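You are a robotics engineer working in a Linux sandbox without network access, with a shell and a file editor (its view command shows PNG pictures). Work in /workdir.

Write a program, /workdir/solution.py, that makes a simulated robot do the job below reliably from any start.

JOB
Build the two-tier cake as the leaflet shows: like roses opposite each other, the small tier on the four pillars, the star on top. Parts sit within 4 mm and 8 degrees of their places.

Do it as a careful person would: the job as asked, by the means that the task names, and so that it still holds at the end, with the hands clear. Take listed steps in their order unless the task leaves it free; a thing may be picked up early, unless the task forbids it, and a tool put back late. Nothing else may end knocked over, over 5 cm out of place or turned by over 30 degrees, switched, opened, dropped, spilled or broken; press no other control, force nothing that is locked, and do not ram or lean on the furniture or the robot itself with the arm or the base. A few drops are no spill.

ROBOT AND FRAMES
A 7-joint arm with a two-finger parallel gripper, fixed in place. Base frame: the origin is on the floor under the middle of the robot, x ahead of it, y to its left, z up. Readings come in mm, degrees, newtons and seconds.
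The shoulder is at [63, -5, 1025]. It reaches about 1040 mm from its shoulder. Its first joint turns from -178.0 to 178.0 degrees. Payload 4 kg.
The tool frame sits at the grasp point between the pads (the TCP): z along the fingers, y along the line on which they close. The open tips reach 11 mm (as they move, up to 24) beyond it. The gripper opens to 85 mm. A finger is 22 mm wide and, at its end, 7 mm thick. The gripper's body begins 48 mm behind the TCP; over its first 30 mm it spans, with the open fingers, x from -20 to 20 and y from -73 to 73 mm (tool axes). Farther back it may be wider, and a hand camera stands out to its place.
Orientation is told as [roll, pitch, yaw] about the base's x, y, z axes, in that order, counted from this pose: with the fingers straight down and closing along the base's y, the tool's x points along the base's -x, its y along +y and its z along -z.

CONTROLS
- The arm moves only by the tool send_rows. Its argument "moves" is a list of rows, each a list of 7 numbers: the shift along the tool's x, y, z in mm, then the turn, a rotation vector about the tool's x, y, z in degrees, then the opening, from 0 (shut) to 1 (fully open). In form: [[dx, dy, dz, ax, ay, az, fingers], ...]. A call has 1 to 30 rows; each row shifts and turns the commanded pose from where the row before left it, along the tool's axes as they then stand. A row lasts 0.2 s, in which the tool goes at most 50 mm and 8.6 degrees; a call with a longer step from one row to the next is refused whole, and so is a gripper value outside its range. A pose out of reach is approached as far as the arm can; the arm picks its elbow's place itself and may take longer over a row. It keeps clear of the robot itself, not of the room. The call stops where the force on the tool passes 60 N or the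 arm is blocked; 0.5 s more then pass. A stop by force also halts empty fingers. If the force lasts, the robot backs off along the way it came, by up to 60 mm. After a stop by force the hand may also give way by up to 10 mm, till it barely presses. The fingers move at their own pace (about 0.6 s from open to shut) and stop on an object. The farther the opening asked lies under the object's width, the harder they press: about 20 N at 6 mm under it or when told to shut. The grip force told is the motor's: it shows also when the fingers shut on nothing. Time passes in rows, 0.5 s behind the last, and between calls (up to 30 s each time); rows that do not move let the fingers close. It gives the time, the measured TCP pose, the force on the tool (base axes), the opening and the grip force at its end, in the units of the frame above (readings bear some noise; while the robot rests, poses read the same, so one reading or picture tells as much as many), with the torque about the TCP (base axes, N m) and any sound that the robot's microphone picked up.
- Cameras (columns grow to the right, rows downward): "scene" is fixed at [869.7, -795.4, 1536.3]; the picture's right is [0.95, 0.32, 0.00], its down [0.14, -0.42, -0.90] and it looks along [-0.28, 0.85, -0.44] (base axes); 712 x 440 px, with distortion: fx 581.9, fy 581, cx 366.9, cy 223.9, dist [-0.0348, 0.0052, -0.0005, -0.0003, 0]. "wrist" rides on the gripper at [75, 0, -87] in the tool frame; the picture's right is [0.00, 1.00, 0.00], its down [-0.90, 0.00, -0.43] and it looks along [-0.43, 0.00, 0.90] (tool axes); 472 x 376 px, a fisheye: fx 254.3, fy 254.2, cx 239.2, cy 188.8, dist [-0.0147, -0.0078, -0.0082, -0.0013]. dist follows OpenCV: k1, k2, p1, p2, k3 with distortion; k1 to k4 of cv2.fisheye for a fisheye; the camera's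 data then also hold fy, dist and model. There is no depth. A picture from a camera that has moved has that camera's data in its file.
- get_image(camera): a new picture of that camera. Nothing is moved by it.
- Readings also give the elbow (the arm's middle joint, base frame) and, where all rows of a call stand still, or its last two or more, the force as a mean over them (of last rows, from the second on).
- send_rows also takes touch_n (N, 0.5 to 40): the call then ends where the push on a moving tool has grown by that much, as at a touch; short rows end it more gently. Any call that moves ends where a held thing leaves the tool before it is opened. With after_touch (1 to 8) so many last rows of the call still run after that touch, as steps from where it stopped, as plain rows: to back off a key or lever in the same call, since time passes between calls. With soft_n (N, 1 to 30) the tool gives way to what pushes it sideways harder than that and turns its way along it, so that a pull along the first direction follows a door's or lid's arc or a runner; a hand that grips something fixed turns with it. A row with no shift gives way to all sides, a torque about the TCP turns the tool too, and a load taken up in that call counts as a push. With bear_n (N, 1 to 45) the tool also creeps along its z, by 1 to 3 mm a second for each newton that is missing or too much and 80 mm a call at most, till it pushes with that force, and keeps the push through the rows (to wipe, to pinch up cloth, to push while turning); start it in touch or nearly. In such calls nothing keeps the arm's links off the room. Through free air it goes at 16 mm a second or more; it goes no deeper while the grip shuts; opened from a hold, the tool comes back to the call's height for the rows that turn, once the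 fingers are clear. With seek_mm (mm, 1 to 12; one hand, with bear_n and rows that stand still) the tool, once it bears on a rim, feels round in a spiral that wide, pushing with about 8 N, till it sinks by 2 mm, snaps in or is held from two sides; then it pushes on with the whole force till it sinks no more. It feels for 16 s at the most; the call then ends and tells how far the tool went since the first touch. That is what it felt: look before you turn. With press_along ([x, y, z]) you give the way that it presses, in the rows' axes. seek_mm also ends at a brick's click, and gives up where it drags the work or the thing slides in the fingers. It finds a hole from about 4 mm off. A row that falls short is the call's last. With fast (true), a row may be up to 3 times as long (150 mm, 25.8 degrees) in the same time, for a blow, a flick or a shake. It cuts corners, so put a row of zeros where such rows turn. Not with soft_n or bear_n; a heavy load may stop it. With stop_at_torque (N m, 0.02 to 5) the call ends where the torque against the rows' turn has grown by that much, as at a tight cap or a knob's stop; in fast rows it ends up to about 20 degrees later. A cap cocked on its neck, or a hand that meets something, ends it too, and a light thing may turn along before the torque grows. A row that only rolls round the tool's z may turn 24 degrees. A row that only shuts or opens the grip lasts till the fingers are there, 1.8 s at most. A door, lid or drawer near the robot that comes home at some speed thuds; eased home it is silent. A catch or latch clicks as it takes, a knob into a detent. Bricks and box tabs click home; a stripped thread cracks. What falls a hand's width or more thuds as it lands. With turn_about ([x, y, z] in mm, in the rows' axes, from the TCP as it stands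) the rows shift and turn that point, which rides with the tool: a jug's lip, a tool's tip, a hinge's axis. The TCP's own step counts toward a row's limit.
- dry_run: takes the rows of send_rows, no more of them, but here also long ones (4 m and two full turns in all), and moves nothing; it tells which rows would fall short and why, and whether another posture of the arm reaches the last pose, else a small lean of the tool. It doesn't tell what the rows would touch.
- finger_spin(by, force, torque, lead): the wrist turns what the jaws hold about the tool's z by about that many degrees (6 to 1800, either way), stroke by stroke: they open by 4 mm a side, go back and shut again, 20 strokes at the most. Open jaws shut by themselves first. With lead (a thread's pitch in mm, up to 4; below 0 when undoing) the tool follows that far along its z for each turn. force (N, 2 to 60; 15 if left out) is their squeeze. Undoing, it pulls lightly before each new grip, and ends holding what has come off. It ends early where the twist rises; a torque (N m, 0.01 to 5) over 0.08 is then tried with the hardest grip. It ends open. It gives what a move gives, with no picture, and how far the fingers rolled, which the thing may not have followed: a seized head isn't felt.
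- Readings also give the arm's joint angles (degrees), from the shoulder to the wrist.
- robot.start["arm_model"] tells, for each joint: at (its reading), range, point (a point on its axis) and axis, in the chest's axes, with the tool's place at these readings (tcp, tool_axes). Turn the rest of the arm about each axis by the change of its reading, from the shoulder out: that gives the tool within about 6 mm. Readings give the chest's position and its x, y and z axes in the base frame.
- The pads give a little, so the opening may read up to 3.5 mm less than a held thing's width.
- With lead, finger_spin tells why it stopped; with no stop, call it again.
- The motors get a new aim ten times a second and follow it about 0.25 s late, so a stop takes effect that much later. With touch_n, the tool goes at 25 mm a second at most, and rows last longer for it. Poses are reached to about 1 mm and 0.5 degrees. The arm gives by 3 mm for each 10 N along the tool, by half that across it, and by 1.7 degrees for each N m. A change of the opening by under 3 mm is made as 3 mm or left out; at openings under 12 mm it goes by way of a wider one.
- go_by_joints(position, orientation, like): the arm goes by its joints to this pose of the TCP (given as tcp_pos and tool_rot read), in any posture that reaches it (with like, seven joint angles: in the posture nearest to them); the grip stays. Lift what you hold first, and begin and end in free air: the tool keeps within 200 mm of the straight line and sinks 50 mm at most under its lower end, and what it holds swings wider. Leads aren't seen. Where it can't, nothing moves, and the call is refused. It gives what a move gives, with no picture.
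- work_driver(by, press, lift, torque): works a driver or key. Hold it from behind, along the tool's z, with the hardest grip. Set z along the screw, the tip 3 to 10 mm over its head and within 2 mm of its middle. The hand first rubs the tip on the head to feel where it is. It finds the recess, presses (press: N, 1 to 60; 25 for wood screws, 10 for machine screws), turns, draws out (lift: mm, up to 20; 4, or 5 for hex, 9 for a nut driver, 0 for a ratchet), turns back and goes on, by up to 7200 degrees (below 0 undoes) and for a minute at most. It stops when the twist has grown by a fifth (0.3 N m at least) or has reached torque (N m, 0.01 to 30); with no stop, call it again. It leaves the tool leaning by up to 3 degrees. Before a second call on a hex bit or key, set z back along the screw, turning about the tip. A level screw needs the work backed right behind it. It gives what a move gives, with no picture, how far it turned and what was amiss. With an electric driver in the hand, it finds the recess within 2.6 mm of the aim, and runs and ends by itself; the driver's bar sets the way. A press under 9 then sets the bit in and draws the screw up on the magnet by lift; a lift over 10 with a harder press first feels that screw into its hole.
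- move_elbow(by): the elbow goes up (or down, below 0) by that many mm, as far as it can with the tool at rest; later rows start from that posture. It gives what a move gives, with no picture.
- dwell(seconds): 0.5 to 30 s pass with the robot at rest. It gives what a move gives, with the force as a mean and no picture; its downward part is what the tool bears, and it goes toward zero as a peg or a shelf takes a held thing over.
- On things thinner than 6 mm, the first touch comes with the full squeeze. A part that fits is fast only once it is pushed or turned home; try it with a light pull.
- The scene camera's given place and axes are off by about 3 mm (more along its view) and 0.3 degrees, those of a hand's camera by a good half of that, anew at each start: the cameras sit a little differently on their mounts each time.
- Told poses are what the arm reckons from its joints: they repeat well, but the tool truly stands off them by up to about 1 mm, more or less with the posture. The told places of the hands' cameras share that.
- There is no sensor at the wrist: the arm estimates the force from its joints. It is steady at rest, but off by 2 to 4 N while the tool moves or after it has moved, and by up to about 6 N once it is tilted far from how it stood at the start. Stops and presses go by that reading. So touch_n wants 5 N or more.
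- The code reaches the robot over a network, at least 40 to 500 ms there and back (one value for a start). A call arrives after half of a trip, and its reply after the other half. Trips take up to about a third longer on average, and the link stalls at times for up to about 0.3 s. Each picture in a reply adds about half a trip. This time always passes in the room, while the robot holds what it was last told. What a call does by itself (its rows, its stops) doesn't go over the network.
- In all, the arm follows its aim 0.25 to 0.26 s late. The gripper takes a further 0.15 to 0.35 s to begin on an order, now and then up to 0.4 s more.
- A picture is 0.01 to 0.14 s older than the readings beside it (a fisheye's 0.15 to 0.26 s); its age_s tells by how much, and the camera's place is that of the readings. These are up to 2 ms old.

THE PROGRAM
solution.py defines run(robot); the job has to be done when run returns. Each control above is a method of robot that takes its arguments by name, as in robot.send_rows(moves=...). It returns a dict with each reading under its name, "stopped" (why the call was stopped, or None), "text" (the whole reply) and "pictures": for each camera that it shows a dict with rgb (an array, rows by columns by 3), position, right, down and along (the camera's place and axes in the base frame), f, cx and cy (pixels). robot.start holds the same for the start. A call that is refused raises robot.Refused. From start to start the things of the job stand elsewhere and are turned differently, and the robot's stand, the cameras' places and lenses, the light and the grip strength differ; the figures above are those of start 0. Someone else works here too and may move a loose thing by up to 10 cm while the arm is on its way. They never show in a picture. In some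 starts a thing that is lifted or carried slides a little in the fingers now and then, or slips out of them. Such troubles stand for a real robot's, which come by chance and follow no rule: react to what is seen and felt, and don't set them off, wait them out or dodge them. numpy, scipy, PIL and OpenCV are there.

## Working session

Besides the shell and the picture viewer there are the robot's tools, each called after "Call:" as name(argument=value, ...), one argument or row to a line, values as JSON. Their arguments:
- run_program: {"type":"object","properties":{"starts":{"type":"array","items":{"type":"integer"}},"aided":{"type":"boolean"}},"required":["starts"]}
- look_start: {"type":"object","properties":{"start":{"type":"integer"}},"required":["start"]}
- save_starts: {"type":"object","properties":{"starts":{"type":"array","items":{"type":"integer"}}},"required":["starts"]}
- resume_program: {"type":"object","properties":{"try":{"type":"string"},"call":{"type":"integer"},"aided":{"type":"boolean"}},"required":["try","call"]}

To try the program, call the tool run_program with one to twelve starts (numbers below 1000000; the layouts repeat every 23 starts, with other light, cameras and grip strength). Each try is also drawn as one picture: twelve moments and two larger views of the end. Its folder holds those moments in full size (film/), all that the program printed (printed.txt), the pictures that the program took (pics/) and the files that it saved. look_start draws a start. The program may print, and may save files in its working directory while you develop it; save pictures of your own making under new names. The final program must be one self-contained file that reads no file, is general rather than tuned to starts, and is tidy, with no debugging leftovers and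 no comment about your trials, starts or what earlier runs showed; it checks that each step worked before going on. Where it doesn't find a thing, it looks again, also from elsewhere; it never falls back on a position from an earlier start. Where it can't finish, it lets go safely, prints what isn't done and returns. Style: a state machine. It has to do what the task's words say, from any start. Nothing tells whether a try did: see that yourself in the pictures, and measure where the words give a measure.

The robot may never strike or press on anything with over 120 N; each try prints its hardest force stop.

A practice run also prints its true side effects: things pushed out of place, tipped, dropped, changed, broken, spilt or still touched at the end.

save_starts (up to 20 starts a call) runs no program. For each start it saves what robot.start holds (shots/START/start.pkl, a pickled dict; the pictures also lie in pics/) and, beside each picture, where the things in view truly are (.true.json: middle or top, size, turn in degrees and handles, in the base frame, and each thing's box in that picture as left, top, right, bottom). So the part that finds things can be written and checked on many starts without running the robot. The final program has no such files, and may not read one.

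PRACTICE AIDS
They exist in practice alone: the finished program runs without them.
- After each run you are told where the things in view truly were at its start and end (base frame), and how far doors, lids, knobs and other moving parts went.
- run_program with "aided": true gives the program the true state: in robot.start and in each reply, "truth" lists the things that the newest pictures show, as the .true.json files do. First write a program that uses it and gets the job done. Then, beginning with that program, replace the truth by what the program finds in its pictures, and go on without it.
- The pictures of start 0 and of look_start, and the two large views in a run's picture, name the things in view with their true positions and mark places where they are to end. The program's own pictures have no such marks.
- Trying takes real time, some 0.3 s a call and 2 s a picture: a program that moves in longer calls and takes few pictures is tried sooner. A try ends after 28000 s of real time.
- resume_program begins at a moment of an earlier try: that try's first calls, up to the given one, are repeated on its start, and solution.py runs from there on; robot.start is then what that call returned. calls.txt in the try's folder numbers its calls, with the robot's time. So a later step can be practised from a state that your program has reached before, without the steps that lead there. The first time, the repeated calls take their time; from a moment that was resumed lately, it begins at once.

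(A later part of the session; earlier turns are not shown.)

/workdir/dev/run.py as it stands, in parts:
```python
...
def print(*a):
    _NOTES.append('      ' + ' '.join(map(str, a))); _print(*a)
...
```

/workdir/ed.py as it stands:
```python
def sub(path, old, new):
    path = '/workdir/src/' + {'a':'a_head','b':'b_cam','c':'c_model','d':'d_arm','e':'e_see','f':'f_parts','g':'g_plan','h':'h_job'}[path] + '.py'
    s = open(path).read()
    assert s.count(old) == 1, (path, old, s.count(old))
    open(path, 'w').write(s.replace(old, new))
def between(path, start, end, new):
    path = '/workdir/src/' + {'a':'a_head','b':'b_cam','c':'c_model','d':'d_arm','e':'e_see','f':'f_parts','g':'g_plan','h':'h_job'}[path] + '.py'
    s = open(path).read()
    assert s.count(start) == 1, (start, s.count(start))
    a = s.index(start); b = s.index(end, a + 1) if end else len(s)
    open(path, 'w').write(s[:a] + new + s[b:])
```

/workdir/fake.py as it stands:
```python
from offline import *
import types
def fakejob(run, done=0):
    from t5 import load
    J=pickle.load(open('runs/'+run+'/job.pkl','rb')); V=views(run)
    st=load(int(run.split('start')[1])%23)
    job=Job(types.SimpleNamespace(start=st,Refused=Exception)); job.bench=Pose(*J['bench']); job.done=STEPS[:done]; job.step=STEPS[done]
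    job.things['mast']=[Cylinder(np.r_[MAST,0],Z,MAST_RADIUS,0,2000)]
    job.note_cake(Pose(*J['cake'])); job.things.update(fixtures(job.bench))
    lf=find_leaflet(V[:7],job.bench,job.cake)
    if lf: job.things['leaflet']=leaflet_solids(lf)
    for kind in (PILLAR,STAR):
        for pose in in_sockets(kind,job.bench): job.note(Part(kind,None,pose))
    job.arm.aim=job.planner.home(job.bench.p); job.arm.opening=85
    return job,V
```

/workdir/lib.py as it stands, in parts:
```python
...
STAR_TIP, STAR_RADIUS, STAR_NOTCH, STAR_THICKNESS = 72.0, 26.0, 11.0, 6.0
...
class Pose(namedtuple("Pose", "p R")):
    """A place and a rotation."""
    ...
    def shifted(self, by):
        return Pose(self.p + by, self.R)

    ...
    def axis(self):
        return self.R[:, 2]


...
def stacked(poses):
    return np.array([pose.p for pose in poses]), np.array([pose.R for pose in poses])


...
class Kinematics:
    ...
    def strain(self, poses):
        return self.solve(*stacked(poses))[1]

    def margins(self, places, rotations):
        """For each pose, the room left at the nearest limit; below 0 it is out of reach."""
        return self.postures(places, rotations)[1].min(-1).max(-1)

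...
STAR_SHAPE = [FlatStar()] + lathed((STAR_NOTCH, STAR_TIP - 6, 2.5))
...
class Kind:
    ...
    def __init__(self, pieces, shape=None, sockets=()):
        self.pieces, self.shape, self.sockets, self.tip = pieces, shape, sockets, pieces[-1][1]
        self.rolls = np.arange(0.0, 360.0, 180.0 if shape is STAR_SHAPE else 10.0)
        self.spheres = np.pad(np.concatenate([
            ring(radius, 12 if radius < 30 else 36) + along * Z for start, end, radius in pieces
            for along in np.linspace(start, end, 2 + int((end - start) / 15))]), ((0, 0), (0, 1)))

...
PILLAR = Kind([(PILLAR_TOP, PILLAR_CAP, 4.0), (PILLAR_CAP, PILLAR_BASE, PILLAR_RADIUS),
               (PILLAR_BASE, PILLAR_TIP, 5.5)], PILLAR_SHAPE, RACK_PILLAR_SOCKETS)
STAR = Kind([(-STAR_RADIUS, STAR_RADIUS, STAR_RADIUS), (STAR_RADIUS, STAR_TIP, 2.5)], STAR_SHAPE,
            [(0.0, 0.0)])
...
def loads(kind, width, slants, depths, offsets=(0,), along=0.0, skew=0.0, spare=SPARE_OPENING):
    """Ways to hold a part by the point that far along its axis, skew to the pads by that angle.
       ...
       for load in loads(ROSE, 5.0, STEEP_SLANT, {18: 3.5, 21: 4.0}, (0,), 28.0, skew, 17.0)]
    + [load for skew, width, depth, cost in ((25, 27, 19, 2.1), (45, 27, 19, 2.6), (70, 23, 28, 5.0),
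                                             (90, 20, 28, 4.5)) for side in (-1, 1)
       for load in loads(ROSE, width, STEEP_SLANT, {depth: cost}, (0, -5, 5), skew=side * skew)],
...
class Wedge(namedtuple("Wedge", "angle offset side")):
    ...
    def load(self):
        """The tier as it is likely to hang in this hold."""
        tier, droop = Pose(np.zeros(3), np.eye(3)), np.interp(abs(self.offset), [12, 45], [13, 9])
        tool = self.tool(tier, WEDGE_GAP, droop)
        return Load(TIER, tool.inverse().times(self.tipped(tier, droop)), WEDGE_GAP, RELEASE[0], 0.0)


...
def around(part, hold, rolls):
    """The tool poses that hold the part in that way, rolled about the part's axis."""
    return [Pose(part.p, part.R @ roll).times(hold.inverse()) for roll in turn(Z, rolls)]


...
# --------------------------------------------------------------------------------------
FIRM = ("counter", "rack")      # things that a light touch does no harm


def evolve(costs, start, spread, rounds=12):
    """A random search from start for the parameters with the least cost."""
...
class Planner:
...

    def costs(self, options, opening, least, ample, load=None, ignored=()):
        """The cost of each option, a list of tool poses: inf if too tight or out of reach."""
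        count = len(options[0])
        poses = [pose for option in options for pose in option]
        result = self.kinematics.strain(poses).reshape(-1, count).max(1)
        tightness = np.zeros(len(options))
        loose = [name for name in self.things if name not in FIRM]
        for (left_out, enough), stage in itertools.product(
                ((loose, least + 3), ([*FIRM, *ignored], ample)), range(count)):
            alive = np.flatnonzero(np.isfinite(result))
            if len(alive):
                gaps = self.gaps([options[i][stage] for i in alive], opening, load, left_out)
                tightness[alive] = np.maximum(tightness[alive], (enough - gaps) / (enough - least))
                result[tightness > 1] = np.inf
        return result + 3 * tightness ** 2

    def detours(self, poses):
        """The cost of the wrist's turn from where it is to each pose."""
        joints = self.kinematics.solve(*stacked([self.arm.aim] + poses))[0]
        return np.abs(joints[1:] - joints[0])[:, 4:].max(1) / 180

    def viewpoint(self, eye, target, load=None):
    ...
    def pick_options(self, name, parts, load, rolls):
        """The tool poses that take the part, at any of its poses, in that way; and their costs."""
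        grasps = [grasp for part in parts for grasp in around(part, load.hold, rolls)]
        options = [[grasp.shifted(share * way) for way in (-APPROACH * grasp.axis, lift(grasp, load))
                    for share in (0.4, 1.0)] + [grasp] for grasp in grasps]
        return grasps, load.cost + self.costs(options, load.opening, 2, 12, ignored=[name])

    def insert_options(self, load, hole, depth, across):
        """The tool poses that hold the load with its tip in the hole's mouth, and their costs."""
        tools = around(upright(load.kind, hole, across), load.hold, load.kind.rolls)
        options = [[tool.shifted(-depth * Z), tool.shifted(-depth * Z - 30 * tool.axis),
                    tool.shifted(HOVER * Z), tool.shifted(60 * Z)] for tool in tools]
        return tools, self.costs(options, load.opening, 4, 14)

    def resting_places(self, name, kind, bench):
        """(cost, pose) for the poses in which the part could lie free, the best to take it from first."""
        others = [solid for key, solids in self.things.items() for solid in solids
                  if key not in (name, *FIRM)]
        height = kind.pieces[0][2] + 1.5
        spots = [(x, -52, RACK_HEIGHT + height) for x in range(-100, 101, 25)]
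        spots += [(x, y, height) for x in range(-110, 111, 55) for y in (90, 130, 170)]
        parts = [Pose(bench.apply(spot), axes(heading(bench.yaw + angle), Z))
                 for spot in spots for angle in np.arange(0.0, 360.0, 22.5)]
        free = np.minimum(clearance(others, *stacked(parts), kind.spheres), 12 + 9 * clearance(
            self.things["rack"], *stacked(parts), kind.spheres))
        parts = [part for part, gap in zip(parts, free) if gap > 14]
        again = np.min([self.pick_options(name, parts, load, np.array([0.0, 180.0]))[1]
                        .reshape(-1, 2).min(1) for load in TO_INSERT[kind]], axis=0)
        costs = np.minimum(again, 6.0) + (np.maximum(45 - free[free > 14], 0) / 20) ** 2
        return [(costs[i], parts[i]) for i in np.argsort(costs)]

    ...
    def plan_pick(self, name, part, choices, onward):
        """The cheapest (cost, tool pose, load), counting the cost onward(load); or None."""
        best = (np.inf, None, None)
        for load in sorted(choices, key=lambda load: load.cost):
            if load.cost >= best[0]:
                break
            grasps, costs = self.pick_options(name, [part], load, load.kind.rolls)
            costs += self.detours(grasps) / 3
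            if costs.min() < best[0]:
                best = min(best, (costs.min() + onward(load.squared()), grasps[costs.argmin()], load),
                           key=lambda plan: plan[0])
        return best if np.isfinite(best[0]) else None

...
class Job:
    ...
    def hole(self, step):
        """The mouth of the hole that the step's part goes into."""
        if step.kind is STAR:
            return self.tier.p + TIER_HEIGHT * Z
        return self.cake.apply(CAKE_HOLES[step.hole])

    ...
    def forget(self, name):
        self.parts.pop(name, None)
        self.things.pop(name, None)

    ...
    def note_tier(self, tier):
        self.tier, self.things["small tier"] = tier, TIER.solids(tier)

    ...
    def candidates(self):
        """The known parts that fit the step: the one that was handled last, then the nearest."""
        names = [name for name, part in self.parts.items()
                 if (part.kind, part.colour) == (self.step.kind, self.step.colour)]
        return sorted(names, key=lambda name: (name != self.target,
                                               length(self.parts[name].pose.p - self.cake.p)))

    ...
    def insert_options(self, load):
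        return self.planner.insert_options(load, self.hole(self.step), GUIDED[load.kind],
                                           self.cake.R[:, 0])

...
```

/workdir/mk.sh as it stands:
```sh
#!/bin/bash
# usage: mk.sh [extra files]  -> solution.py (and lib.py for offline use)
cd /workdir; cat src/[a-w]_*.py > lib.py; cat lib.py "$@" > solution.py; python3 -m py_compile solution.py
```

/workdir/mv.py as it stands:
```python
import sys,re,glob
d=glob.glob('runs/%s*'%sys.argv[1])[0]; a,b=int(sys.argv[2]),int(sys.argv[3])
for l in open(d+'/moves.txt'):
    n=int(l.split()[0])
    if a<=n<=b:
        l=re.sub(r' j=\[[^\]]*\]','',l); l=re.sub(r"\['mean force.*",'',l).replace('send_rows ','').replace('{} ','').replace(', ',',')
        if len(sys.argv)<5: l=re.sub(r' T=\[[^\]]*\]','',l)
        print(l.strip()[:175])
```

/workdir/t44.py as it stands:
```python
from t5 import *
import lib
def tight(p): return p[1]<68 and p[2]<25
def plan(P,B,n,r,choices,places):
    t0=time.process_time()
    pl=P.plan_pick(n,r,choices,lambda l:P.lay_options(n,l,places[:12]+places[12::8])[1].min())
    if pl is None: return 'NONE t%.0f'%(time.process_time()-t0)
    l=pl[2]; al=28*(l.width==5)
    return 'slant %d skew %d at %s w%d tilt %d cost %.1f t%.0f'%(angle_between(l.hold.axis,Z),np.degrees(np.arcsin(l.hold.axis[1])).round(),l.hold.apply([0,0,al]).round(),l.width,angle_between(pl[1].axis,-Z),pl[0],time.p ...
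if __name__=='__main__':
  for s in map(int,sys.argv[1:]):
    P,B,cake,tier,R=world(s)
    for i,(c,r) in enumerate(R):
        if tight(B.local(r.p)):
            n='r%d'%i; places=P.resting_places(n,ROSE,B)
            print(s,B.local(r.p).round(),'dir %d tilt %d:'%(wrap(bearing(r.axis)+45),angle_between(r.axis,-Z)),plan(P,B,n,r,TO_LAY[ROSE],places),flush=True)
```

```bash
cd /workdir; cat > e1.py <<'E'
from ed import *
between('g','    def costs(self','    def detours','''    def costs(self, options, opening, least, ample, load=None, ignored=()):
        """The cost of each option, a list of tool poses: inf if too tight or out of reach.

        The fingertips may brush the counter."""
        count = len(options[0])
        poses = [pose for option in options for pose in option]
        result = self.kinematics.strain(poses).reshape(-1, count).max(1)
        tightness = np.zeros(len(options))
        loose = [name for name in self.things if name not in ("counter", "rack", *ignored)]
        for (names, enough, limit), stage in itertools.product(
                ((["counter"], least + 3, least - 2.5), (["rack"], least + 3, least - 0.5),
                 (loose, ample, least)), range(count)):
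            alive = np.flatnonzero(np.isfinite(result))
            if len(alive):
                gaps = self.gaps([options[i][stage] for i in alive], opening, load,
                                 [name for name in self.things if name not in names])
                tightness[alive] = np.maximum(tightness[alive], (enough - gaps) / (enough - least))
                result[alive[gaps < limit]] = np.inf
        return result + 3 * np.minimum(tightness, 1 + tightness / 8) ** 2

''')
sub('g','''FIRM = ("counter", "rack")      # things that a light touch does no harm


''','')
sub('g','''if key not in (name, *FIRM)]''','''if key not in (name, "counter", "rack")]''')
sub('g','''180.0 if shape is STAR_SHAPE else 10.0)''','''180.0 if shape is STAR_SHAPE else 5.0)''')
sub('g','''            grasps, costs = self.pick_options(name, [part], load, load.kind.rolls)
''','''            rolls = load.kind.rolls
            rolls = rolls[stacked(around(part, load.hold, rolls))[1][:, 2, 2] < -0.1]
            if not len(rolls):
                continue
            grasps, costs = self.pick_options(name, [part], load, rolls)
''')
sub('g','''(70, 23, 28, 5.0),
                                             (90, 20, 28, 4.5))''','''(70, 23, 28, 7.5),
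                                             (90, 20, 28, 6.0))''')
E
python3 e1.py; grep -n FIRM src/*.py; ./mk.sh dev/hooks.py dev/run.py; (python3 t46.py 0 > o1.txt 2>&1 & python3 t44.py $(seq 0 22) > o2.txt 2>&1; wait); cat o1.txt; echo; cat o2.txt
```

```text
12 (145, -56, -111, 90) slant 108 skew 63 at [ 0.  0. 28.] w23 tilt 18 cost 11.5 t6 | push [145. -14.  12.]->[145. -49.  12.] axis [-0.   0.6 -0.8] t3
12 (145, -14, 90, 76) NONE t5 | push NONE t6
21 (62, 34, 135, 73) slant 89 skew 45 at [ 5.  0. 19.] w27 tilt 17 cost 9.4 t5 | push NONE t14
3 (145, 10, -90, 90) NONE t6 | push NONE t6
5 (145, -30, 90, 72) NONE t5 | push NONE t3
6 (145, 40, 90, 72) NONE t4 | push [140.  98.  14.]->[140.  50.  14.] axis [ 0.7 -0.3 -0.6] t13
1 (0, 34, 0, 72) slant 72 skew 72 at [-5.  0. 28.] w20 tilt 5 cost 8.1 t7
1 (60, 34, 180, 72) slant 89 skew -90 at [ 0.  0. 28.] w20 tilt 30 cost 7.3 t6
1 (112, 34, 170, 72) slant 89 skew -90 at [-5.  0. 28.] w20 tilt 23 cost 8.1 t6

0 [ -18. -100.   13.] dir 14 tilt 90: slant 89 skew -90 at [ 0.  0. 28.] w20 tilt 34 cost 8.7 t12
1 [26. 49. 13.] dir 169 tilt 90: slant 89 skew 0 at [ 0.  0. 22.] w5 tilt 20 cost 5.2 t13
2 [100. -94.  13.] dir 164 tilt 90: slant 72 skew 72 at [ 5.  0. 28.] w20 tilt 56 cost 9.1 t10
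3 [ 165. -102.   13.] dir -178 tilt 90: slant 89 skew 0 at [ 0.  0. 23.] w26 tilt 19 cost 4.1 t12
3 [ 45. -93.  16.] dir 7 tilt 72: slant 89 skew 90 at [ 5.  0. 28.] w20 tilt 34 cost 8.4 t9
5 [-95.  61.  13.] dir -142 tilt 90: slant 89 skew 0 at [ 0.  0. 20.] w26 tilt 10 cost 1.9 t3
5 [-70. -93.  13.] dir -42 tilt 90: slant 89 skew 0 at [ 0.  0. 19.] w5 tilt 5 cost 3.5 t11
6 [-100.   55.   16.] dir 98 tilt 71: slant 89 skew 0 at [ 0.  0. 20.] w26 tilt 21 cost 5.0 t8
7 [142. -86.  13.] dir 104 tilt 90: slant 29 skew 0 at [ 0.  0. 23.] w26 tilt 60 cost 7.0 t5
7 [120.  35.  13.] dir 158 tilt 90: slant 105 skew 0 at [ 6.  0. 22.] w5 tilt 24 cost 6.5 t10
8 [138. -83.  22.] dir 45 tilt 58: slant 59 skew 0 at [ 0.  0. 23.] w26 tilt 38 cost 3.2 t3
9 [  96. -116.   13.] dir 66 tilt 90: slant 89 skew 0 at [ 0.  0. 16.] w26 tilt 0 cost 1.6 t2
10 [-31.  64.  13.] dir -126 tilt 90: slant 75 skew 0 at [ 0.  0. 20.] w26 tilt 15 cost 2.5 t3
10 [ 169. -109.   13.] dir 101 tilt 90: slant 89 skew 0 at [ 0.  0. 20.] w26 tilt 9 cost 2.8 t5
11 [144. -77.   8.] dir 120 tilt 180: slant 105 skew 0 at [ 0.  0. 19.] w5 tilt 74 cost 4.4 t11
12 [145. -56.  13.] dir -111 tilt 90: slant 108 skew 63 at [ 0.  0. 28.] w23 tilt 18 cost 11.7 t6
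12 [  77. -106.   13.] dir 139 tilt 90: slant 89 skew -25 at [ 5.  0. 19.] w27 tilt 4 cost 4.1 t6
13 [-87.  41.  13.] dir 26 tilt 90: slant 89 skew 0 at [ 0.  0. 22.] w5 tilt 25 cost 4.3 t9
13 [-67. -98.  13.] dir -11 tilt 90: slant 89 skew 0 at [ 0.  0. 22.] w5 tilt 24 cost 5.4 t12
14 [  24. -106.   16.] dir 167 tilt 72: slant 89 skew -45 at [ 5.  0. 19.] w27 tilt 18 cost 5.3 t5
15 [-45. -98.  13.] dir -179 tilt 90: slant 89 skew -90 at [ 0.  0. 28.] w20 tilt 9 cost 7.9 t11
16 [  47. -115.   13.] dir 50 tilt 90: slant 89 skew 0 at [ 0.  0. 16.] w26 tilt 0 cost 1.3 t2
16 [-14.  38.  13.] dir 167 tilt 90: slant 89 skew 0 at [ 0.  0. 22.] w5 tilt 20 cost 5.7 t7
17 [-117.   44.   13.] dir 179 tilt 90: slant 105 skew 0 at [ 0.  0. 19.] w5 tilt 15 cost 8.4 t16
19 [-145.   65.   13.] dir -4 tilt 90: slant 89 skew 0 at [ 0.  0. 20.] w26 tilt 10 cost 2.4 t3
19 [ 5. 54. 13.] dir 70 tilt 90: slant 105 skew 0 at [ 0.  0. 20.] w26 tilt 15 cost 2.5 t3
20 [-28. -96.  13.] dir -17 tilt 90: slant 89 skew 0 at [-6.  0. 22.] w5 tilt 19 cost 5.5 t11
20 [-105.   48.   16.] dir 97 tilt 71: slant 89 skew 0 at [ 0.  0. 16.] w26 tilt 19 cost 1.6 t1
21 [73. 64. 16.] dir -178 tilt 71: slant 89 skew 45 at [ 0.  0. 19.] w27 tilt 21 cost 6.5 t7
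22 [  21. -118.   13.] dir 69 tilt 90: slant 75 skew 0 at [ 0.  0. 20.] w26 tilt 18 cost 2.5 t4
22 [  82. -107.   16.] dir 41 tilt 72: slant 45 skew 0 at [ 0.  0. 23.] w26 tilt 36 cost 5.4 t5
```

Call:
run_program(
  starts=[12,21,8,18,19,20,2,17],
  aided=true,
)

```text
start 12: the program ran to its end; ended at 971 s after 571 calls; force stops 0; side effects: none; picture: runs/046_start12/film.png
truly, at the start (base frame, mm): large cake tier middle [478.0, 390.0, 891.0], turned -44.0 degrees; small cake tier middle [256.0, 503.0, 921.0], turned -45.0 degrees; cake pillar middle [559.0, 201.0, 920.0], turned -45.0 degrees; pink sugar rose middle [754.0, 288.0, 863.0], turned 144.0 degrees; cake pillar middle [595.0, 164.0, 920.0], turned -45.0 degrees; pink sugar rose middle [687.0, -28.0, 863.0], turned 114.0 degrees; cake pillar middle [682.0, 80.0, 920.0], turned -45.0 degrees; yellow sugar rose middle [616.0, 6.0, 863.0], turned 4.0 degrees; cake pillar middle [717.0, 42.0, 920.0], turned -45.0 degrees; yellow sugar rose middle [808.0, 230.0, 859.0], turned 110.0 degrees; star topper middle [638.0, 120.0, 904.0], turned -45.0 degrees
truly, at the end (base frame, mm): large cake tier middle [478.0, 390.0, 891.0], turned -44.0 degrees; small cake tier middle [476.0, 391.0, 1006.0], turned -44.0 degrees; cake pillar middle [477.0, 456.0, 927.0], turned -144.0 degrees; cake pillar middle [544.0, 392.0, 927.0], turned -43.0 degrees; pink sugar rose middle [424.0, 335.0, 926.0], turned -113.0 degrees; cake pillar middle [412.0, 389.0, 927.0], turned -44.0 degrees; cake pillar middle [479.0, 325.0, 927.0], turned -1.0 degrees; yellow sugar rose middle [422.0, 444.0, 926.0], turned 180.0 degrees; star topper middle [638.0, 120.0, 904.0], turned -45.0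 degrees
   call 6  ['out of reach, approached as far as the arm can: row 10 (row 10: joint 1 at its end (1 is at the shoulder); short by 5.0 mm and 0.0 degrees)'] [-2.8, -1.5, 1.3]
survey: the pictures of the large tier disagree
   call 276 stopped in row 12: the force on the tool changed by as much as was ask [] [-2.0, -0.4, 0.6]
   call 277 stopped in row 4: the force on the tool changed by as much as was aske [] [-3.6, -2.2, 0.6]
   call 278 stopped in row 9: the force on the tool changed by as much as was aske [] [-2.6, -0.2, 2.1]
   call 279 stopped in row 3: the force on the tool changed by as much as was aske [] [-2.7, -0.4, 1.6]
   call 280 stopped in row 2: the force on the tool changed by as much as was aske [] [-2.3, -0.8, 1.5]
   call 333 stopped in row 8: the force on the tool changed by as much as was aske [] [0.4, 0.1, 1.4]
   call 415 stopped in row 11: the force on the tool changed by as much as was ask [] [-1.3, 0.3, 0.4]
star: the part can not be reached
star: the part can not be reached
star: the part can not be reached
star: the part can not be reached
star: the part can not be reached
star: the part can not be reached
star: the part can not be reached
star: the part can not be reached
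star: the part can not be reached
star: the part can not be reached
star: the part can not be reached
Not done: star

start 21: the program ran to its end; ended at 849 s after 512 calls; force stops 0; side effects: none; picture: runs/046_start21/film.png
truly, at the start (base frame, mm): large cake tier middle [482.0, 386.0, 891.0], turned -48.0 degrees; small cake tier middle [256.0, 503.0, 921.0], turned -45.0 degrees; cake pillar middle [559.0, 201.0, 920.0], turned -45.0 degrees; pink sugar rose middle [723.0, 199.0, 863.0], turned -155.0 degrees; cake pillar middle [595.0, 164.0, 920.0], turned -45.0 degrees; pink sugar rose middle [635.0, 256.0, 863.0], turned 140.0 degrees; cake pillar middle [682.0, 80.0, 920.0], turned -45.0 degrees; yellow sugar rose middle [866.0, 156.0, 863.0], turned -10.0 degrees; cake pillar middle [717.0, 42.0, 920.0], turned -45.0 degrees; yellow sugar rose middle [724.0, 124.0, 859.0], turned 47.0 degrees; star topper middle [638.0, 120.0, 904.0], turned -45.0 degrees
truly, at the end (base frame, mm): large cake tier middle [482.0, 386.0, 891.0], turned -48.0 degrees; small cake tier middle [481.0, 386.0, 1006.0], turned -48.0 degrees; cake pillar middle [486.0, 452.0, 927.0], turned -149.0 degrees; pink sugar rose middle [541.0, 438.0, 926.0], turned 134.0 degrees; cake pillar middle [547.0, 381.0, 927.0], turned 101.0 degrees; pink sugar rose middle [423.0, 334.0, 926.0], turned -159.0 degrees; cake pillar middle [416.0, 389.0, 927.0], turned -50.0 degrees; yellow sugar rose middle [534.0, 328.0, 926.0], turned 157.0 degrees; cake pillar middle [478.0, 319.0, 927.0], turned -5.0 degrees; yellow sugar rose middle [430.0, 444.0, 926.0], turned -59.0 degrees; star topper middle [638.0, 120.0, 904.0], turned -45.0 degrees
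star: the part can not be reached
star: the part can not be reached
star: the part can not be reached
star: the part can not be reached
star: the part can not be reached
star: the part can not be reached
star: the part can not be reached
star: the part can not be reached
star: the part can not be reached
star: the part can not be reached
star: the part can not be reached
Not done: star

start 8: the program ran to its end; ended at 685 s after 419 calls; force stops 0; side effects: none; picture: runs/046_start8/film.png
truly, at the start (base frame, mm): large cake tier middle [412.0, 223.0, 891.0], turned -135.0 degrees; small cake tier middle [221.0, 397.0, 921.0], turned -45.0 degrees; cake pillar middle [523.0, 95.0, 920.0], turned -45.0 degrees; pink sugar rose middle [496.0, 37.0, 880.0], turned -45.0 degrees; cake pillar middle [560.0, 58.0, 920.0], turned -45.0 degrees; pink sugar rose middle [654.0, -142.0, 864.0], turned -90.0 degrees; cake pillar middle [646.0, -26.0, 920.0], turned -45.0 degrees; yellow sugar rose middle [589.0, 140.0, 863.0], turned 81.0 degrees; cake pillar middle [682.0, -64.0, 920.0], turned -45.0 degrees; yellow sugar rose middle [687.0, 92.0, 863.0], turned 43.0 degrees; star topper middle [602.0, 14.0, 904.0], turned -45.0 degrees; fountain auger middle [699.0, -151.0, 928.0], turned -45.0 degrees; fountain column middle [762.0, -87.0, 930.0], turned -45.0 degrees; cake leaflet middle [678.0, 398.0, 983.0], turned -49.0 degrees
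truly, at the end (base frame, mm): large cake tier middle [412.0, 223.0, 891.0], turned -135.0 degrees; small cake tier middle [412.0, 224.0, 1006.0], turned -44.0 degrees; pink sugar rose middle [467.0, 279.0, 926.0], turned -19.0 degrees; cake pillar middle [477.0, 223.0, 927.0], turned -17.0 degrees; pink sugar rose middle [358.0, 167.0, 926.0], turned 76.0 degrees; cake pillar middle [346.0, 222.0, 927.0], turned 63.0 degrees; yellow sugar rose middle [356.0, 277.0, 926.0], turned -135.0 degrees; cake pillar middle [412.0, 157.0, 927.0], turned -81.0 degrees; yellow sugar rose middle [467.0, 168.0, 926.0], turned -129.0 degrees; star topper middle [412.0, 225.0, 1034.0], turned -45.0 degrees; cake leaflet middle [678.0, 398.0, 983.0], turned -49.0 degrees
The cake is built.

start 18: the program ran to its end; ended at 865 s after 489 calls; force stops 0; side effects: none; picture: runs/046_start18/film.png
truly, at the start (base frame, mm): large cake tier middle [426.0, 338.0, 891.0], turned -44.0 degrees; small cake tier middle [221.0, 468.0, 921.0], turned -45.0 degrees; cake pillar middle [523.0, 165.0, 920.0], turned -45.0 degrees; pink sugar rose middle [704.0, 184.0, 863.0], turned 124.0 degrees; cake pillar middle [560.0, 129.0, 920.0], turned -45.0 degrees; pink sugar rose middle [617.0, 208.0, 863.0], turned 0.0 degrees; cake pillar middle [646.0, 45.0, 920.0], turned -45.0 degrees; yellow sugar rose middle [757.0, 133.0, 863.0], turned 112.0 degrees; cake pillar middle [682.0, 7.0, 920.0], turned -45.0 degrees; yellow sugar rose middle [683.0, 84.0, 859.0], turned 174.0 degrees; star topper middle [602.0, 84.0, 904.0], turned -45.0 degrees; fountain auger middle [698.0, -80.0, 928.0], turned -45.0 degrees; fountain column middle [762.0, -16.0, 930.0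], turned -45.0 degrees; fountain basin middle [845.0, -142.0, 868.0], turned -45.0 degrees
truly, at the end (base frame, mm): large cake tier middle [426.0, 338.0, 891.0], turned -44.0 degrees; small cake tier middle [426.0, 339.0, 1006.0], turned -44.0 degrees; cake pillar middle [424.0, 403.0, 927.0], turned -20.0 degrees; pink sugar rose middle [372.0, 282.0, 926.0], turned 166.0 degrees; cake pillar middle [492.0, 339.0, 927.0], turned -20.0 degrees; cake pillar middle [360.0, 336.0, 927.0], turned 75.0 degrees; cake pillar middle [427.0, 272.0, 927.0], turned -76.0 degrees; yellow sugar rose middle [370.0, 392.0, 926.0], turned 71.0 degrees; star topper middle [426.0, 338.0, 1034.0], turned -44.0 degrees; cake leaflet middle [690.0, 426.0, 983.0], turned -48.0 degrees
front pink rose: the part has moved
front pink rose: the part is not where it was
   call 371 stopped in row 25: the force on the tool changed by as much as was ask [] [-0.4, -0.6, 0.5]
   call 372 stopped in row 2: the force on the tool changed by as much as was aske [] [-0.8, 0.5, 0.3]
The cake is built.

start 19: the program ran to its end; ended at 1012 s after 541 calls; force stops 0; side effects: none; picture: runs/046_start19/film.png
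truly, at the start (base frame, mm): large cake tier middle [316.0, 309.0, 891.0], turned 138.0 degrees; small cake tier middle [115.0, 433.0, 921.0], turned -45.0 degrees; cake pillar middle [417.0, 130.0, 920.0], turned -45.0 degrees; pink sugar rose middle [450.0, 186.0, 863.0], turned -139.0 degrees; cake pillar middle [454.0, 93.0, 920.0], turned -45.0 degrees; pink sugar rose middle [552.0, 90.0, 863.0], turned -65.0 degrees; cake pillar middle [540.0, 9.0, 920.0], turned -45.0 degrees; yellow sugar rose middle [678.0, 89.0, 863.0], turned -175.0 degrees; cake pillar middle [576.0, -28.0, 920.0], turned -45.0 degrees; yellow sugar rose middle [498.0, 249.0, 859.0], turned 96.0 degrees; star topper middle [496.0, 49.0, 904.0], turned -45.0 degrees; fountain auger middle [592.0, -115.0, 928.0], turned -45.0 degrees; fountain column middle [655.0, -52.0, 930.0], turned -45.0 degrees
truly, at the end (base frame, mm): large cake tier middle [316.0, 309.0, 891.0], turned 138.0 degrees; small cake tier middle [317.0, 309.0, 1006.0], turned -41.0 degrees; cake pillar middle [312.0, 376.0, 927.0], turned -6.0 degrees; pink sugar rose middle [368.0, 366.0, 926.0], turned -137.0 degrees; cake pillar middle [382.0, 313.0, 927.0], turned -12.0 degrees; pink sugar rose middle [264.0, 251.0, 926.0], turned -142.0 degrees; cake pillar middle [250.0, 306.0, 927.0], turned 55.0 degrees; yellow sugar rose middle [375.0, 257.0, 926.0], turned -111.0 degrees; cake pillar middle [320.0, 243.0, 927.0], turned -74.0 degrees; star topper middle [317.0, 310.0, 1034.0], turned -42.0 degrees; cake leaflet middle [577.0, 415.0, 983.0], turned -47.0 degrees
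   call 399 stopped in row 3: the held thing left the tool; the commanded pose is  [] [1.9, -3.5, -2.8]
small tier: the fingers press the plate with 2.8 N
   call 410 stopped in row 9: the held thing left the tool; the commanded pose is  [] [3.8, -1.7, -1.5]
The cake is built.

start 20: the program ran to its end; ended at 935 s after 560 calls; force stops 0; side effects: none; picture: runs/046_start20/film.png
truly, at the start (base frame, mm): large cake tier middle [324.0, 388.0, 891.0], turned -42.0 degrees; small cake tier middle [115.0, 503.0, 921.0], turned -45.0 degrees; cake pillar middle [417.0, 201.0, 920.0], turned -45.0 degrees; pink sugar rose middle [627.0, 193.0, 863.0], turned 147.0 degrees; cake pillar middle [454.0, 164.0, 920.0], turned -45.0 degrees; pink sugar rose middle [507.0, 324.0, 863.0], turned 154.0 degrees; cake pillar middle [540.0, 80.0, 920.0], turned -45.0 degrees; yellow sugar rose middle [416.0, 58.0, 863.0], turned -152.0 degrees; cake pillar middle [576.0, 42.0, 920.0], turned -45.0 degrees; yellow sugar rose middle [465.0, 240.0, 859.0], turned -38.0 degrees; star topper middle [496.0, 120.0, 904.0], turned -45.0 degrees
truly, at the end (base frame, mm): large cake tier middle [324.0, 387.0, 891.0], turned -42.0 degrees; small cake tier middle [325.0, 388.0, 1006.0], turned -41.0 degrees; cake pillar middle [320.0, 453.0, 927.0], turned -17.0 degrees; pink sugar rose middle [273.0, 329.0, 926.0], turned -91.0 degrees; cake pillar middle [390.0, 392.0, 927.0], turned -16.0 degrees; cake pillar middle [258.0, 384.0, 927.0], turned 57.0 degrees; yellow sugar rose middle [382.0, 336.0, 926.0], turned -166.0 degrees; cake pillar middle [328.0, 322.0, 927.0], turned -69.0 degrees; star topper middle [325.0, 389.0, 1034.0], turned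 -42.0 degrees; cake leaflet middle [519.0, 564.0, 983.0], turned -40.0 degrees
   call 99 stopped in row 17: the force on the tool changed by as much as was ask [] [-1.0, 1.9, -2.2]
   call 100 stopped in row 3: the force on the tool changed by as much as was aske [] [-0.2, 0.8, -2.9]
   call 420 stopped in row 1: the held thing left the tool; the commanded pose is  [] [-3.1, 2.8, -1.2]
small tier: the fingers press the plate with 13.8 N
The cake is built.

start 2: the program ran to its end; ended at 1023 s after 521 calls; force stops 0; side effects: none; picture: runs/046_start2/film.png
truly, at the start (base frame, mm): large cake tier middle [392.0, 418.0, 891.0], turned -50.0 degrees; small cake tier middle [185.0, 574.0, 921.0], turned -45.0 degrees; cake pillar middle [488.0, 271.0, 920.0], turned -45.0 degrees; pink sugar rose middle [634.0, 315.0, 863.0], turned -101.0 degrees; cake pillar middle [525.0, 235.0, 920.0], turned -45.0 degrees; pink sugar rose middle [759.0, 243.0, 863.0], turned -104.0 degrees; cake pillar middle [611.0, 151.0, 920.0], turned -45.0 degrees; yellow sugar rose middle [564.0, 66.0, 863.0], turned 29.0 degrees; cake pillar middle [646.0, 113.0, 920.0], turned -45.0 degrees; yellow sugar rose middle [587.0, 361.0, 859.0], turned -36.0 degrees; star topper middle [567.0, 190.0, 904.0], turned -45.0 degrees
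truly, at the end (base frame, mm): large cake tier middle [392.0, 418.0, 891.0], turned -50.0 degrees; small cake tier middle [392.0, 418.0, 1006.0], turned -50.0 degrees; pink sugar rose middle [451.0, 468.0, 926.0], turned -167.0 degrees; cake pillar middle [457.0, 412.0, 927.0], turned -22.0 degrees; pink sugar rose middle [332.0, 367.0, 926.0], turned -159.0 degrees; cake pillar middle [326.0, 423.0, 927.0], turned 48.0 degrees; yellow sugar rose middle [443.0, 358.0, 926.0], turned 177.0 degrees; cake pillar middle [386.0, 352.0, 927.0], turned -87.0 degrees; star topper middle [393.0, 418.0, 1034.0], turned -50.0 degrees
small tier: the fingers press the plate with 4.2 N
   call 401 stopped in row 9: the held thing left the tool; the commanded pose is  [] [-2.8, 1.1, 3.0]
The cake is built.

start 17: the program ran to its end; ended at 973 s after 535 calls; force stops 0; side effects: none; picture: runs/046_start17/film.png
truly, at the start (base frame, mm): large cake tier middle [381.0, 440.0, 891.0], turned -50.0 degrees; small cake tier middle [185.0, 574.0, 921.0], turned -45.0 degrees; cake pillar middle [488.0, 272.0, 920.0], turned -45.0 degrees; pink sugar rose middle [504.0, 316.0, 863.0], turned 44.0 degrees; cake pillar middle [525.0, 235.0, 920.0], turned -45.0 degrees; pink sugar rose middle [670.0, 179.0, 863.0], turned 149.0 degrees; cake pillar middle [611.0, 151.0, 920.0], turned -45.0 degrees; yellow sugar rose middle [677.0, 363.0, 863.0], turned 172.0 degrees; cake pillar middle [646.0, 113.0, 920.0], turned -45.0 degrees; yellow sugar rose middle [606.0, 254.0, 859.0], turned 87.0 degrees; star topper middle [567.0, 191.0, 904.0], turned -45.0 degrees
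truly, at the end (base frame, mm): large cake tier middle [381.0, 440.0, 891.0], turned -50.0 degrees; small cake tier middle [381.0, 441.0, 1006.0], turned -50.0 degrees; cake pillar middle [447.0, 434.0, 927.0], turned -86.0 degrees; pink sugar rose middle [321.0, 390.0, 926.0], turned -161.0 degrees; cake pillar middle [315.0, 445.0, 927.0], turned -2.0 degrees; yellow sugar rose middle [432.0, 381.0, 926.0], turned -120.0 degrees; cake pillar middle [375.0, 375.0, 927.0], turned 8.0 degrees; star topper middle [380.0, 441.0, 1034.0], turned 130.0 degrees
   call 246 stopped in row 16: the force on the tool changed by as much as was ask [] [-2.5, 2.5, -2.6]
   call 247 stopped in row 4: the force on the tool changed by as much as was aske [] [-2.7, 2.1, -1.3]
The cake is built.
```

```bash
cd /workdir; cat > t49.py <<'E'
from fake import *
import sys
for run in sys.argv[1:]:
    job,V=fakejob(run,9); J=pickle.load(open('runs/'+run+'/job.pkl','rb')); job.note_tier(Pose(*J['tier']))
    for n,p in list(job.parts.items()):
        if p.kind is PILLAR: job.forget(n)
    job.target=job.candidates()[0]; P=job.planner; part=job.parts[job.target]
    print(run,'shoulder',P.kinematics.shoulder.round(),'hole',job.hole(job.step).round(), P.kinematics.upper,P.kinematics.fore,P.kinematics.hand,P.kinematics.limit)
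    for l in loads(STAR, STAR_THICKNESS, {0:0,12:0,24:0,36:0,48:0,-12:0,-24:0,-36:0}, {16: 0.0}):
        g,c=P.pick_options(job.target,[part.pose],l,STAR.rolls)
        t,ci=job.insert_options(l)
        print(l.hold.axis.round(2),c.round(1),ci.round(1),[P.kinematics.margins(*stacked([x.shifted(60*Z),x.shifted(-28*Z)])).round() for x in t])
E
python3 t49.py 046_start12 046_start21 046_start17; tail -5 runs/046_start12/notes.txt
```

```text
046_start12 shoulder [  60.    0. 1025.] hole [ 477.  394. 1035.] 420.81959317503265 314.49963434001006 309.51324688937007 [175. 126. 175. 145. 169. 117. 172.]
[0. 0. 1.] [0.1 0.1] [inf inf] [array([-16.,  14.]), array([-16.,  14.])]
[0.2 0.  1. ] [0.3 0. ] [inf inf] [array([-16.,  13.]), array([-16.,  15.])]
[0.4 0.  0.9] [inf  0.] [inf inf] [array([-16.,  12.]), array([-7., 17.])]
[0.6 0.  0.8] [inf  0.] [inf inf] [array([-13.,  13.]), array([-0., 18.])]
[0.7 0.  0.7] [inf  0.] [inf 1.1] [array([-5., 13.]), array([ 6., 18.])]
[-0.2  0.   1. ] [0.  0.3] [inf inf] [array([-16.,  15.]), array([-16.,  13.])]
[-0.4  0.   0.9] [ 0. inf] [inf inf] [array([-7., 17.]), array([-16.,  12.])]
[-0.6  0.   0.8] [ 0. inf] [inf inf] [array([-0., 18.]), array([-13.,  13.])]
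046_start21 shoulder [  60.   -0. 1025.] hole [ 481.  386. 1032.] 420.77320494537196 314.3902511211185 309.50016155084637 [175. 126. 175. 145. 169. 117. 172.]
[0. 0. 1.] [0.  0.1] [inf inf] [array([-16.,  14.]), array([-16.,  14.])]
[0.2 0.  1. ] [0.2 0. ] [inf inf] [array([-13.,  15.]), array([-16.,  14.])]
[0.4 0.  0.9] [inf  0.] [inf inf] [array([-7., 16.]), array([-11.,  15.])]
[0.6 0.  0.8] [inf  0.] [inf inf] [array([-1., 17.]), array([-5., 15.])]
[0.7 0.  0.7] [inf  0.] [1.2 2.3] [array([ 4., 19.]), array([ 0., 16.])]
[-0.2  0.   1. ] [0.  0.2] [inf inf] [array([-16.,  14.]), array([-13.,  15.])]
[-0.4  0.   0.9] [ 0. inf] [inf inf] [array([-11.,  15.]), array([-7., 16.])]
[-0.6  0.   0.8] [ 0. inf] [inf inf] [array([-5., 15.]), array([-1., 17.])]
046_start17 shoulder [  60.    0. 1025.] hole [ 381.  441. 1032.] 420.7386599779012 314.3896467760985 309.50012924068386 [175. 126. 175. 145. 169. 117. 172.]
[0. 0. 1.] [0. 0.] [inf inf] [array([-3., 18.]), array([-3., 18.])]
[0.2 0.  1. ] [0.1 0. ] [0.7 inf] [array([ 5., 23.]), array([-10.,  13.])]
[0.4 0.  0.9] [0.2 0. ] [0.4 inf] [array([12., 28.]), array([-20.,   9.])]
[0.6 0.  0.8] [inf  0.] [0.2 inf] [array([19., 33.]), array([-21.,   5.])]
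[0.7 0.  0.7] [inf  0.] [0.2 inf] [array([26., 38.]), array([-21.,   2.])]
[-0.2  0.   1. ] [0.  0.1] [inf 0.7] [array([-10.,  13.]), array([ 5., 23.])]
[-0.4  0.   0.9] [0.  0.2] [inf 0.4] [array([-20.,   9.]), array([12., 28.])]
[-0.6  0.   0.8] [0.  0.6] [inf 0.2] [array([-21.,   5.]), array([19., 33.])]
      star: the part can not be reached
star/recover c567 v105-106 cpu0 t968.0 
star/choose c569 v106-106 cpu0 t968.0 
      Not done: star
star/finish c569 v106-106 cpu0 t970.7 
```

```bash
cd /workdir; for s in 19 20 2 12 21 8 18 17; do echo "== $s"; grep -E "closed|hold \[.*\] [0-9]|Wedge|side|seat \[|pillars|small tier:" runs/046_start$s/notes.txt | cut -c1-150; done
```

```text
== 19
      Wedge(angle=np.float64(222.0), offset=27, side=1) True -42
      side [-0.2 -0.5  0.3] 0.61
      closed 13.0 8.4 2.1
      closed 14.5 8.4 3.2
      closed 16.0 8.9 2.8
      small tier: the fingers press the plate with 2.8 N
      Wedge(angle=np.float64(222.0), offset=27, side=1) True -42
      side [-0.4 -0.5  0.4] 0.58
      closed 13.0 8.4 3.8
      closed 14.5 8.9 3.1
      closed 16.0 8.1 11.9
      hold [133.  425.4 951.1] 17.2 0.61 12.8 8.4
      hold [ 327.7  306.6 1048.6] 17.3 0.58 12.8 8.4
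      pillars [-1.3  0.7  0.6] 0.41
      hold [ 324.6  306.6 1044.8] 17.7 0.57 12.2 8.4
      pillars [-1.5  0.6 -0.3] 0.4
      seat [ 0.6 -0.8 -0. ] 0.4 0.53
== 20
      Wedge(angle=np.float64(228.0), offset=-27, side=1) True -41
      side [ 0.6 -0.   0.5] 0.56
      closed 13.0 8.8 5.0
      closed 14.5 4.0 15.5
      closed 16.0 5.2 13.8
      small tier: the fingers press the plate with 13.8 N
      Wedge(angle=np.float64(228.0), offset=-27, side=1) True -41
      side [ 1.2  0.3 -0.1] 0.54
      closed 13.0 4.4 10.7
      hold [128.9 508.8 965.9] 2.7 0.51 10.3 4.4
      hold [ 328.6  389.4 1052. ] 2.6 0.54 11.1 4.4
      pillars [0.8 0.2 0. ] 0.37
      hold [ 325.9  387.8 1025.8] 2.7 0.53 10.0 4.4
      pillars [1.7 0.4 0.2] 0.37
      seat [ 1.3 -0.1 -0.2] 0.5 0.49
== 2
      Wedge(angle=np.float64(279.0), offset=3, side=-1) False 40
      Wedge(angle=np.float64(330.0), offset=45, side=1) False -50
      side [1.  0.2 0.5] 0.53
      closed 13.0 8.4 3.4
      closed 14.5 8.4 4.2
      closed 16.0 8.4 4.2
      small tier: the fingers press the plate with 4.2 N
      Wedge(angle=np.float64(282.0), offset=11, side=-1) False 40
      Wedge(angle=np.float64(279.0), offset=-3, side=-1) False 40
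      Wedge(angle=np.float64(327.0), offset=45, side=1) False -50
      side [0.9 0.1 0.5] 0.53
      closed 13.0 6.5 10.5
      hold [193.6 591.9 957.2] 8.5 0.51 11.0 6.5
      hold [ 394.5  425.4 1036.8] 9.6 0.49 11.2 6.8
      pillars [ 0.7  0.3 -0.4] 0.4
      hold [ 394.7  422.6 1033.4] 9.7 0.49 11.7 6.8
      pillars [1.  0.6 0.1] 0.38
      seat [ 0.4 -0.6 -0.1] 0.2 0.46
== 12
      Wedge(angle=np.float64(327.0), offset=-19, side=1) False -44
      side [1.3 1.  0.6] 0.55
      closed 13.0 8.5 4.2
      closed 14.5 9.2 3.9
      closed 16.0 8.8 11.1
      hold [251.6 518.7 956.4] 15.5 0.58 11.4 8.8
      hold [ 476.1  402.8 1050. ] 15.3 0.55 10.8 8.8
      pillars [-0.6  0.1  1.1] 0.4
      hold [ 474.8  400.9 1044.8] 15.2 0.55 11.1 8.8
      pillars [-0.3  0.5  1. ] 0.39
      seat [-0.8  0.8  1. ] 0.4 0.47
== 21
      Wedge(angle=np.float64(327.0), offset=-19, side=1) False -48
      side [ 0.5 -0.9  0.4] 0.55
      closed 13.0 4.5 12.3
      hold [254.1 508.2 966.4] 0.7 0.6 12.9 4.5
      hold [ 478.8  391.7 1055. ] 1.1 0.58 12.5 3.9
      pillars [ 0.1 -0.2 -0.2] 0.41
      hold [ 481.5  387.1 1024.7] 1.1 0.56 12.5 3.9
      pillars [ 0.   0.2 -0.2] 0.41
      seat [-0.3 -0.1  0.5] 0.3 0.47
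== 8
      Wedge(angle=np.float64(339.0), offset=53, side=1) False -44
      side [ 0.   0.6 -0.3] 0.56
      closed 13.0 8.0 9.4
      hold [225.1 404.6 952.6] 11.9 0.53 9.8 8.0
      hold [ 415.8  228.1 1032.8] 12.8 0.59 9.8 8.4
      pillars [ 0.4  0.1 -0.2] 0.4
      hold [ 414.4  228.7 1037.1] 12.9 0.59 10.4 8.4
      pillars [ 0.7  1.4 -1. ] 0.43
      seat [0.4 0.3 0.4] 0.2 0.54
== 18
      Wedge(angle=np.float64(339.0), offset=53, side=1) False -44
      side [0.9 0.  1. ] 0.56
      closed 13.0 9.0 4.0
      closed 14.5 8.3 10.7
      hold [227.2 477.9 953.2] 13.9 0.52 10.6 8.3
      hold [ 428.4  343.3 1043.7] 14.2 0.6 10.7 8.3
      pillars [ 1.2 -0.2  0.6] 0.44
      hold [ 429.7  344.5 1039.2] 14.4 0.6 11.2 8.3
      pillars [1.3 0.5 0.2] 0.41
      seat [0.3 0.8 0.1] 0.1 0.52
== 17
      Wedge(angle=np.float64(276.0), offset=-3, side=-1) False 40
      Wedge(angle=np.float64(276.0), offset=-3, side=1) False 40
      Wedge(angle=np.float64(279.0), offset=11, side=-1) False 40
      Wedge(angle=np.float64(279.0), offset=11, side=1) False 40
      Wedge(angle=np.float64(330.0), offset=45, side=1) False -50
      side [0.4 1.  0.7] 0.53
      closed 13.0 8.8 4.0
      closed 14.5 8.0 8.8
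      hold [188.9 582.4 955.9] 11.2 0.53 9.0 8.0
      hold [ 383.9  444.8 1033. ] 11.9 0.4 9.3 8.0
      pillars [ 0.2  0.9 -0. ] 0.4
      hold [ 383.8  447.4 1038.1] 11.4 0.41 8.8 8.0
      pillars [ 0.3  1.8 -0.4] 0.39
      seat [0.3 0.8 0.3] 0.1 0.48
```

```bash
cd /workdir; python3 mv.py 046_start19 392 404; echo; python3 mv.py 046_start20 404 424; echo; python3 mv.py 046_start2/ 380 402 2>/dev/null || true; ls -d runs/046_start2*
```

```text
392 n=1 t=700.3 p=[42.4,462.0,920.7] r=[88.0,0.7,-93.3] F=[0.7,-1.8,-0.5] w=24.0 g=0.6 None
393 n=3 t=701.7 p=[42.3,462.6,917.6] r=[86.2,1.2,-93.4] F=[1.6,-0.5,0.4] w=24.0 g=0.0 None ["joints allow a turn about the tool's z of: [200.0,-10.0]"]
394 n=1 t=703.1 p=[41.7,462.2,917.4] r=[86.2,1.2,-93.4] F=[1.7,-0.6,-0.4] w=13.2 g=0.7 None
395 n=5 t=704.9 p=[41.6,462.7,915.7] r=[83.4,2.1,-93.4] F=[1.9,-0.2,-0.6] w=13.2 g=0.6 None ["joints allow a turn about the tool's z of: [200.0,-20.0]"]
396 n=5 t=706.7 p=[41.9,462.7,918.9] r=[87.1,1.1,-93.3] F=[1.3,-2.4,-2.4] w=13.2 g=0.9 None ["joints allow a turn about the tool's z of: [200.0,-10.0]"]
397 n=5 t=708.5 p=[42.3,461.9,922.0] r=[89.8,0.0,-93.3] F=[3.0,-2.7,-2.2] w=13.2 g=0.5 None ["joints allow a turn about the tool's z of: [200.0,-10.0]"]
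398 n=1 t=709.9 p=[42.5,462.0,922.3] r=[89.5,0.1,-93.3] F=[2.6,-3.0,-1.3] w=8.9 g=6.2 None
399 n=3 t=711.7 p=[42.5,462.5,919.4] r=[89.9,0.1,-93.3] F=[1.9,-3.5,-2.8] w=8.4 g=2.1 stopped in row 3: the held thing left the tool; the commanded pose is now the measured on
400 n=1 t=713.1 p=[42.4,462.5,919.2] r=[89.9,0.1,-93.3] F=[1.8,-3.2,-2.6] w=13.5 g=0.9 None
401 n=5 t=714.9 p=[43.1,461.8,924.8] r=[89.9,0.1,-93.3] F=[1.2,-2.9,-3.3] w=13.5 g=0.7 None ["joints allow a turn about the tool's z of: [200.0,-10.0]"]
402 n=1 t=716.1 p=[43.2,461.6,924.2] r=[89.7,0.1,-93.3] F=[1.7,-2.8,-1.8] w=9.2 g=5.2 None
403 n=3 t=717.5 p=[43.0,461.9,921.6] r=[89.8,0.1,-93.3] F=[1.7,-3.3,-1.3] w=8.4 g=3.2 None ["joints allow a turn about the tool's z of: [200.0,-10.0]"]
404 n=1 t=718.8 p=[42.9,461.9,921.4] r=[90.0,-0.3,-93.3] F=[1.5,-2.9,-2.5] w=13.5 g=0.7 None

405 n=10 {'touch_n': 8} t=641.5 p=[46.6,472.0,925.4] r=[89.9,0.0,-86.9] F=[-3.7,3.9,-0.7] w=66.0 g=0.1 None ["joints allow a turn about the tool's z of: [200.0,0.0]"]
406 n=1 t=642.7 p=[47.4,472.3,924.9] r=[89.8,0.0,-86.9] F=[-4.2,3.5,-2.4] w=50.0 g=0.6 None
407 n=3 t=643.9 p=[45.0,472.5,924.8] r=[89.8,0.0,-86.9] F=[-3.8,3.5,-2.6] w=50.0 g=0.9 None ["joints allow a turn about the tool's z of: [200.0,0.0]"]
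408 n=1 t=645.3 p=[44.8,472.5,925.1] r=[89.7,0.0,-86.9] F=[-4.2,3.5,-2.4] w=36.4 g=0.6 None
409 n=5 t=647.0 p=[43.7,472.6,920.5] r=[88.1,-0.6,-86.9] F=[-3.9,2.9,-2.2] w=36.4 g=0.5 None ["joints allow a turn about the tool's z of: [200.0,0.0]"]
410 n=1 t=648.2 p=[43.5,472.6,920.3] r=[88.1,-0.6,-86.9] F=[-4.4,2.8,-2.1] w=24.4 g=1.6 None
411 n=4 t=649.6 p=[43.4,472.9,917.9] r=[86.3,-1.2,-86.9] F=[-3.7,2.6,-1.7] w=24.4 g=0.8 None ["joints allow a turn about the tool's z of: [200.0,0.0]"]
412 n=1 t=650.8 p=[43.3,473.0,917.7] r=[86.2,-1.2,-86.9] F=[-3.7,2.9,-1.7] w=13.6 g=0.7 None
413 n=4 t=652.2 p=[43.3,472.9,915.6] r=[83.1,-2.2,-86.7] F=[-2.6,3.8,-1.3] w=13.6 g=0.1 None ["joints allow a turn about the tool's z of: [210.0,0.0]"]
414 n=5 t=653.8 p=[43.0,472.9,918.7] r=[87.0,-0.7,-86.8] F=[-1.4,3.3,-1.5] w=13.6 g=0.5 None ["joints allow a turn about the tool's z of: [200.0,0.0]"]
415 n=5 t=655.4 p=[43.7,472.9,922.2] r=[90.0,0.1,-86.8] F=[-2.0,3.4,-1.3] w=13.6 g=0.7 None ["joints allow a turn about the tool's z of: [200.0,0.0]"]
416 n=1 t=656.6 p=[43.7,472.9,921.5] r=[89.6,0.0,-86.9] F=[-1.7,3.2,0.0] w=9.2 g=7.2 None
417 n=3 t=657.9 p=[43.6,473.0,919.4] r=[89.8,0.0,-86.9] F=[-2.1,2.6,0.1] w=8.8 g=5.0 None ["joints allow a turn about the tool's z of: [200.0,0.0]"]
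418 n=1 t=659.1 p=[43.7,473.1,919.8] r=[89.7,0.0,-86.9] F=[-1.8,3.3,-1.8] w=13.6 g=0.6 None
419 n=5 t=660.7 p=[44.4,473.3,925.2] r=[89.7,0.0,-86.9] F=[-2.0,3.1,-2.3] w=13.6 g=0.8 None ["joints allow a turn about the tool's z of: [200.0,0.0]"]
420 n=1 t=662.5 p=[43.9,473.6,923.8] r=[89.4,-0.3,-86.9] F=[-3.1,2.8,-1.2] w=9.2 g=3.9 stopped in row 1: the held thing left the tool; the commanded pose is now the measured o
421 n=3 t=663.8 p=[43.9,473.3,920.8] r=[88.9,-0.5,-86.8] F=[-3.2,2.5,-1.7] w=4.0 g=15.5 None ["joints allow a turn about the tool's z of: [200.0,0.0]"]
422 n=1 t=665.0 p=[44.0,473.3,921.3] r=[89.5,-0.3,-86.9] F=[-3.4,2.2,-2.6] w=13.2 g=0.5 None
423 n=5 t=666.6 p=[44.5,473.6,925.6] r=[89.4,-0.3,-86.9] F=[-3.3,2.9,-3.1] w=13.2 g=1.4 None ["joints allow a turn about the tool's z of: [200.0,0.0]"]
424 n=1 t=668.0 p=[44.6,473.7,925.4] r=[88.9,-0.5,-86.9] F=[-4.0,3.0,-1.3] w=5.2 g=13.4 None

runs/046_start2
runs/046_start20
runs/046_start21
```

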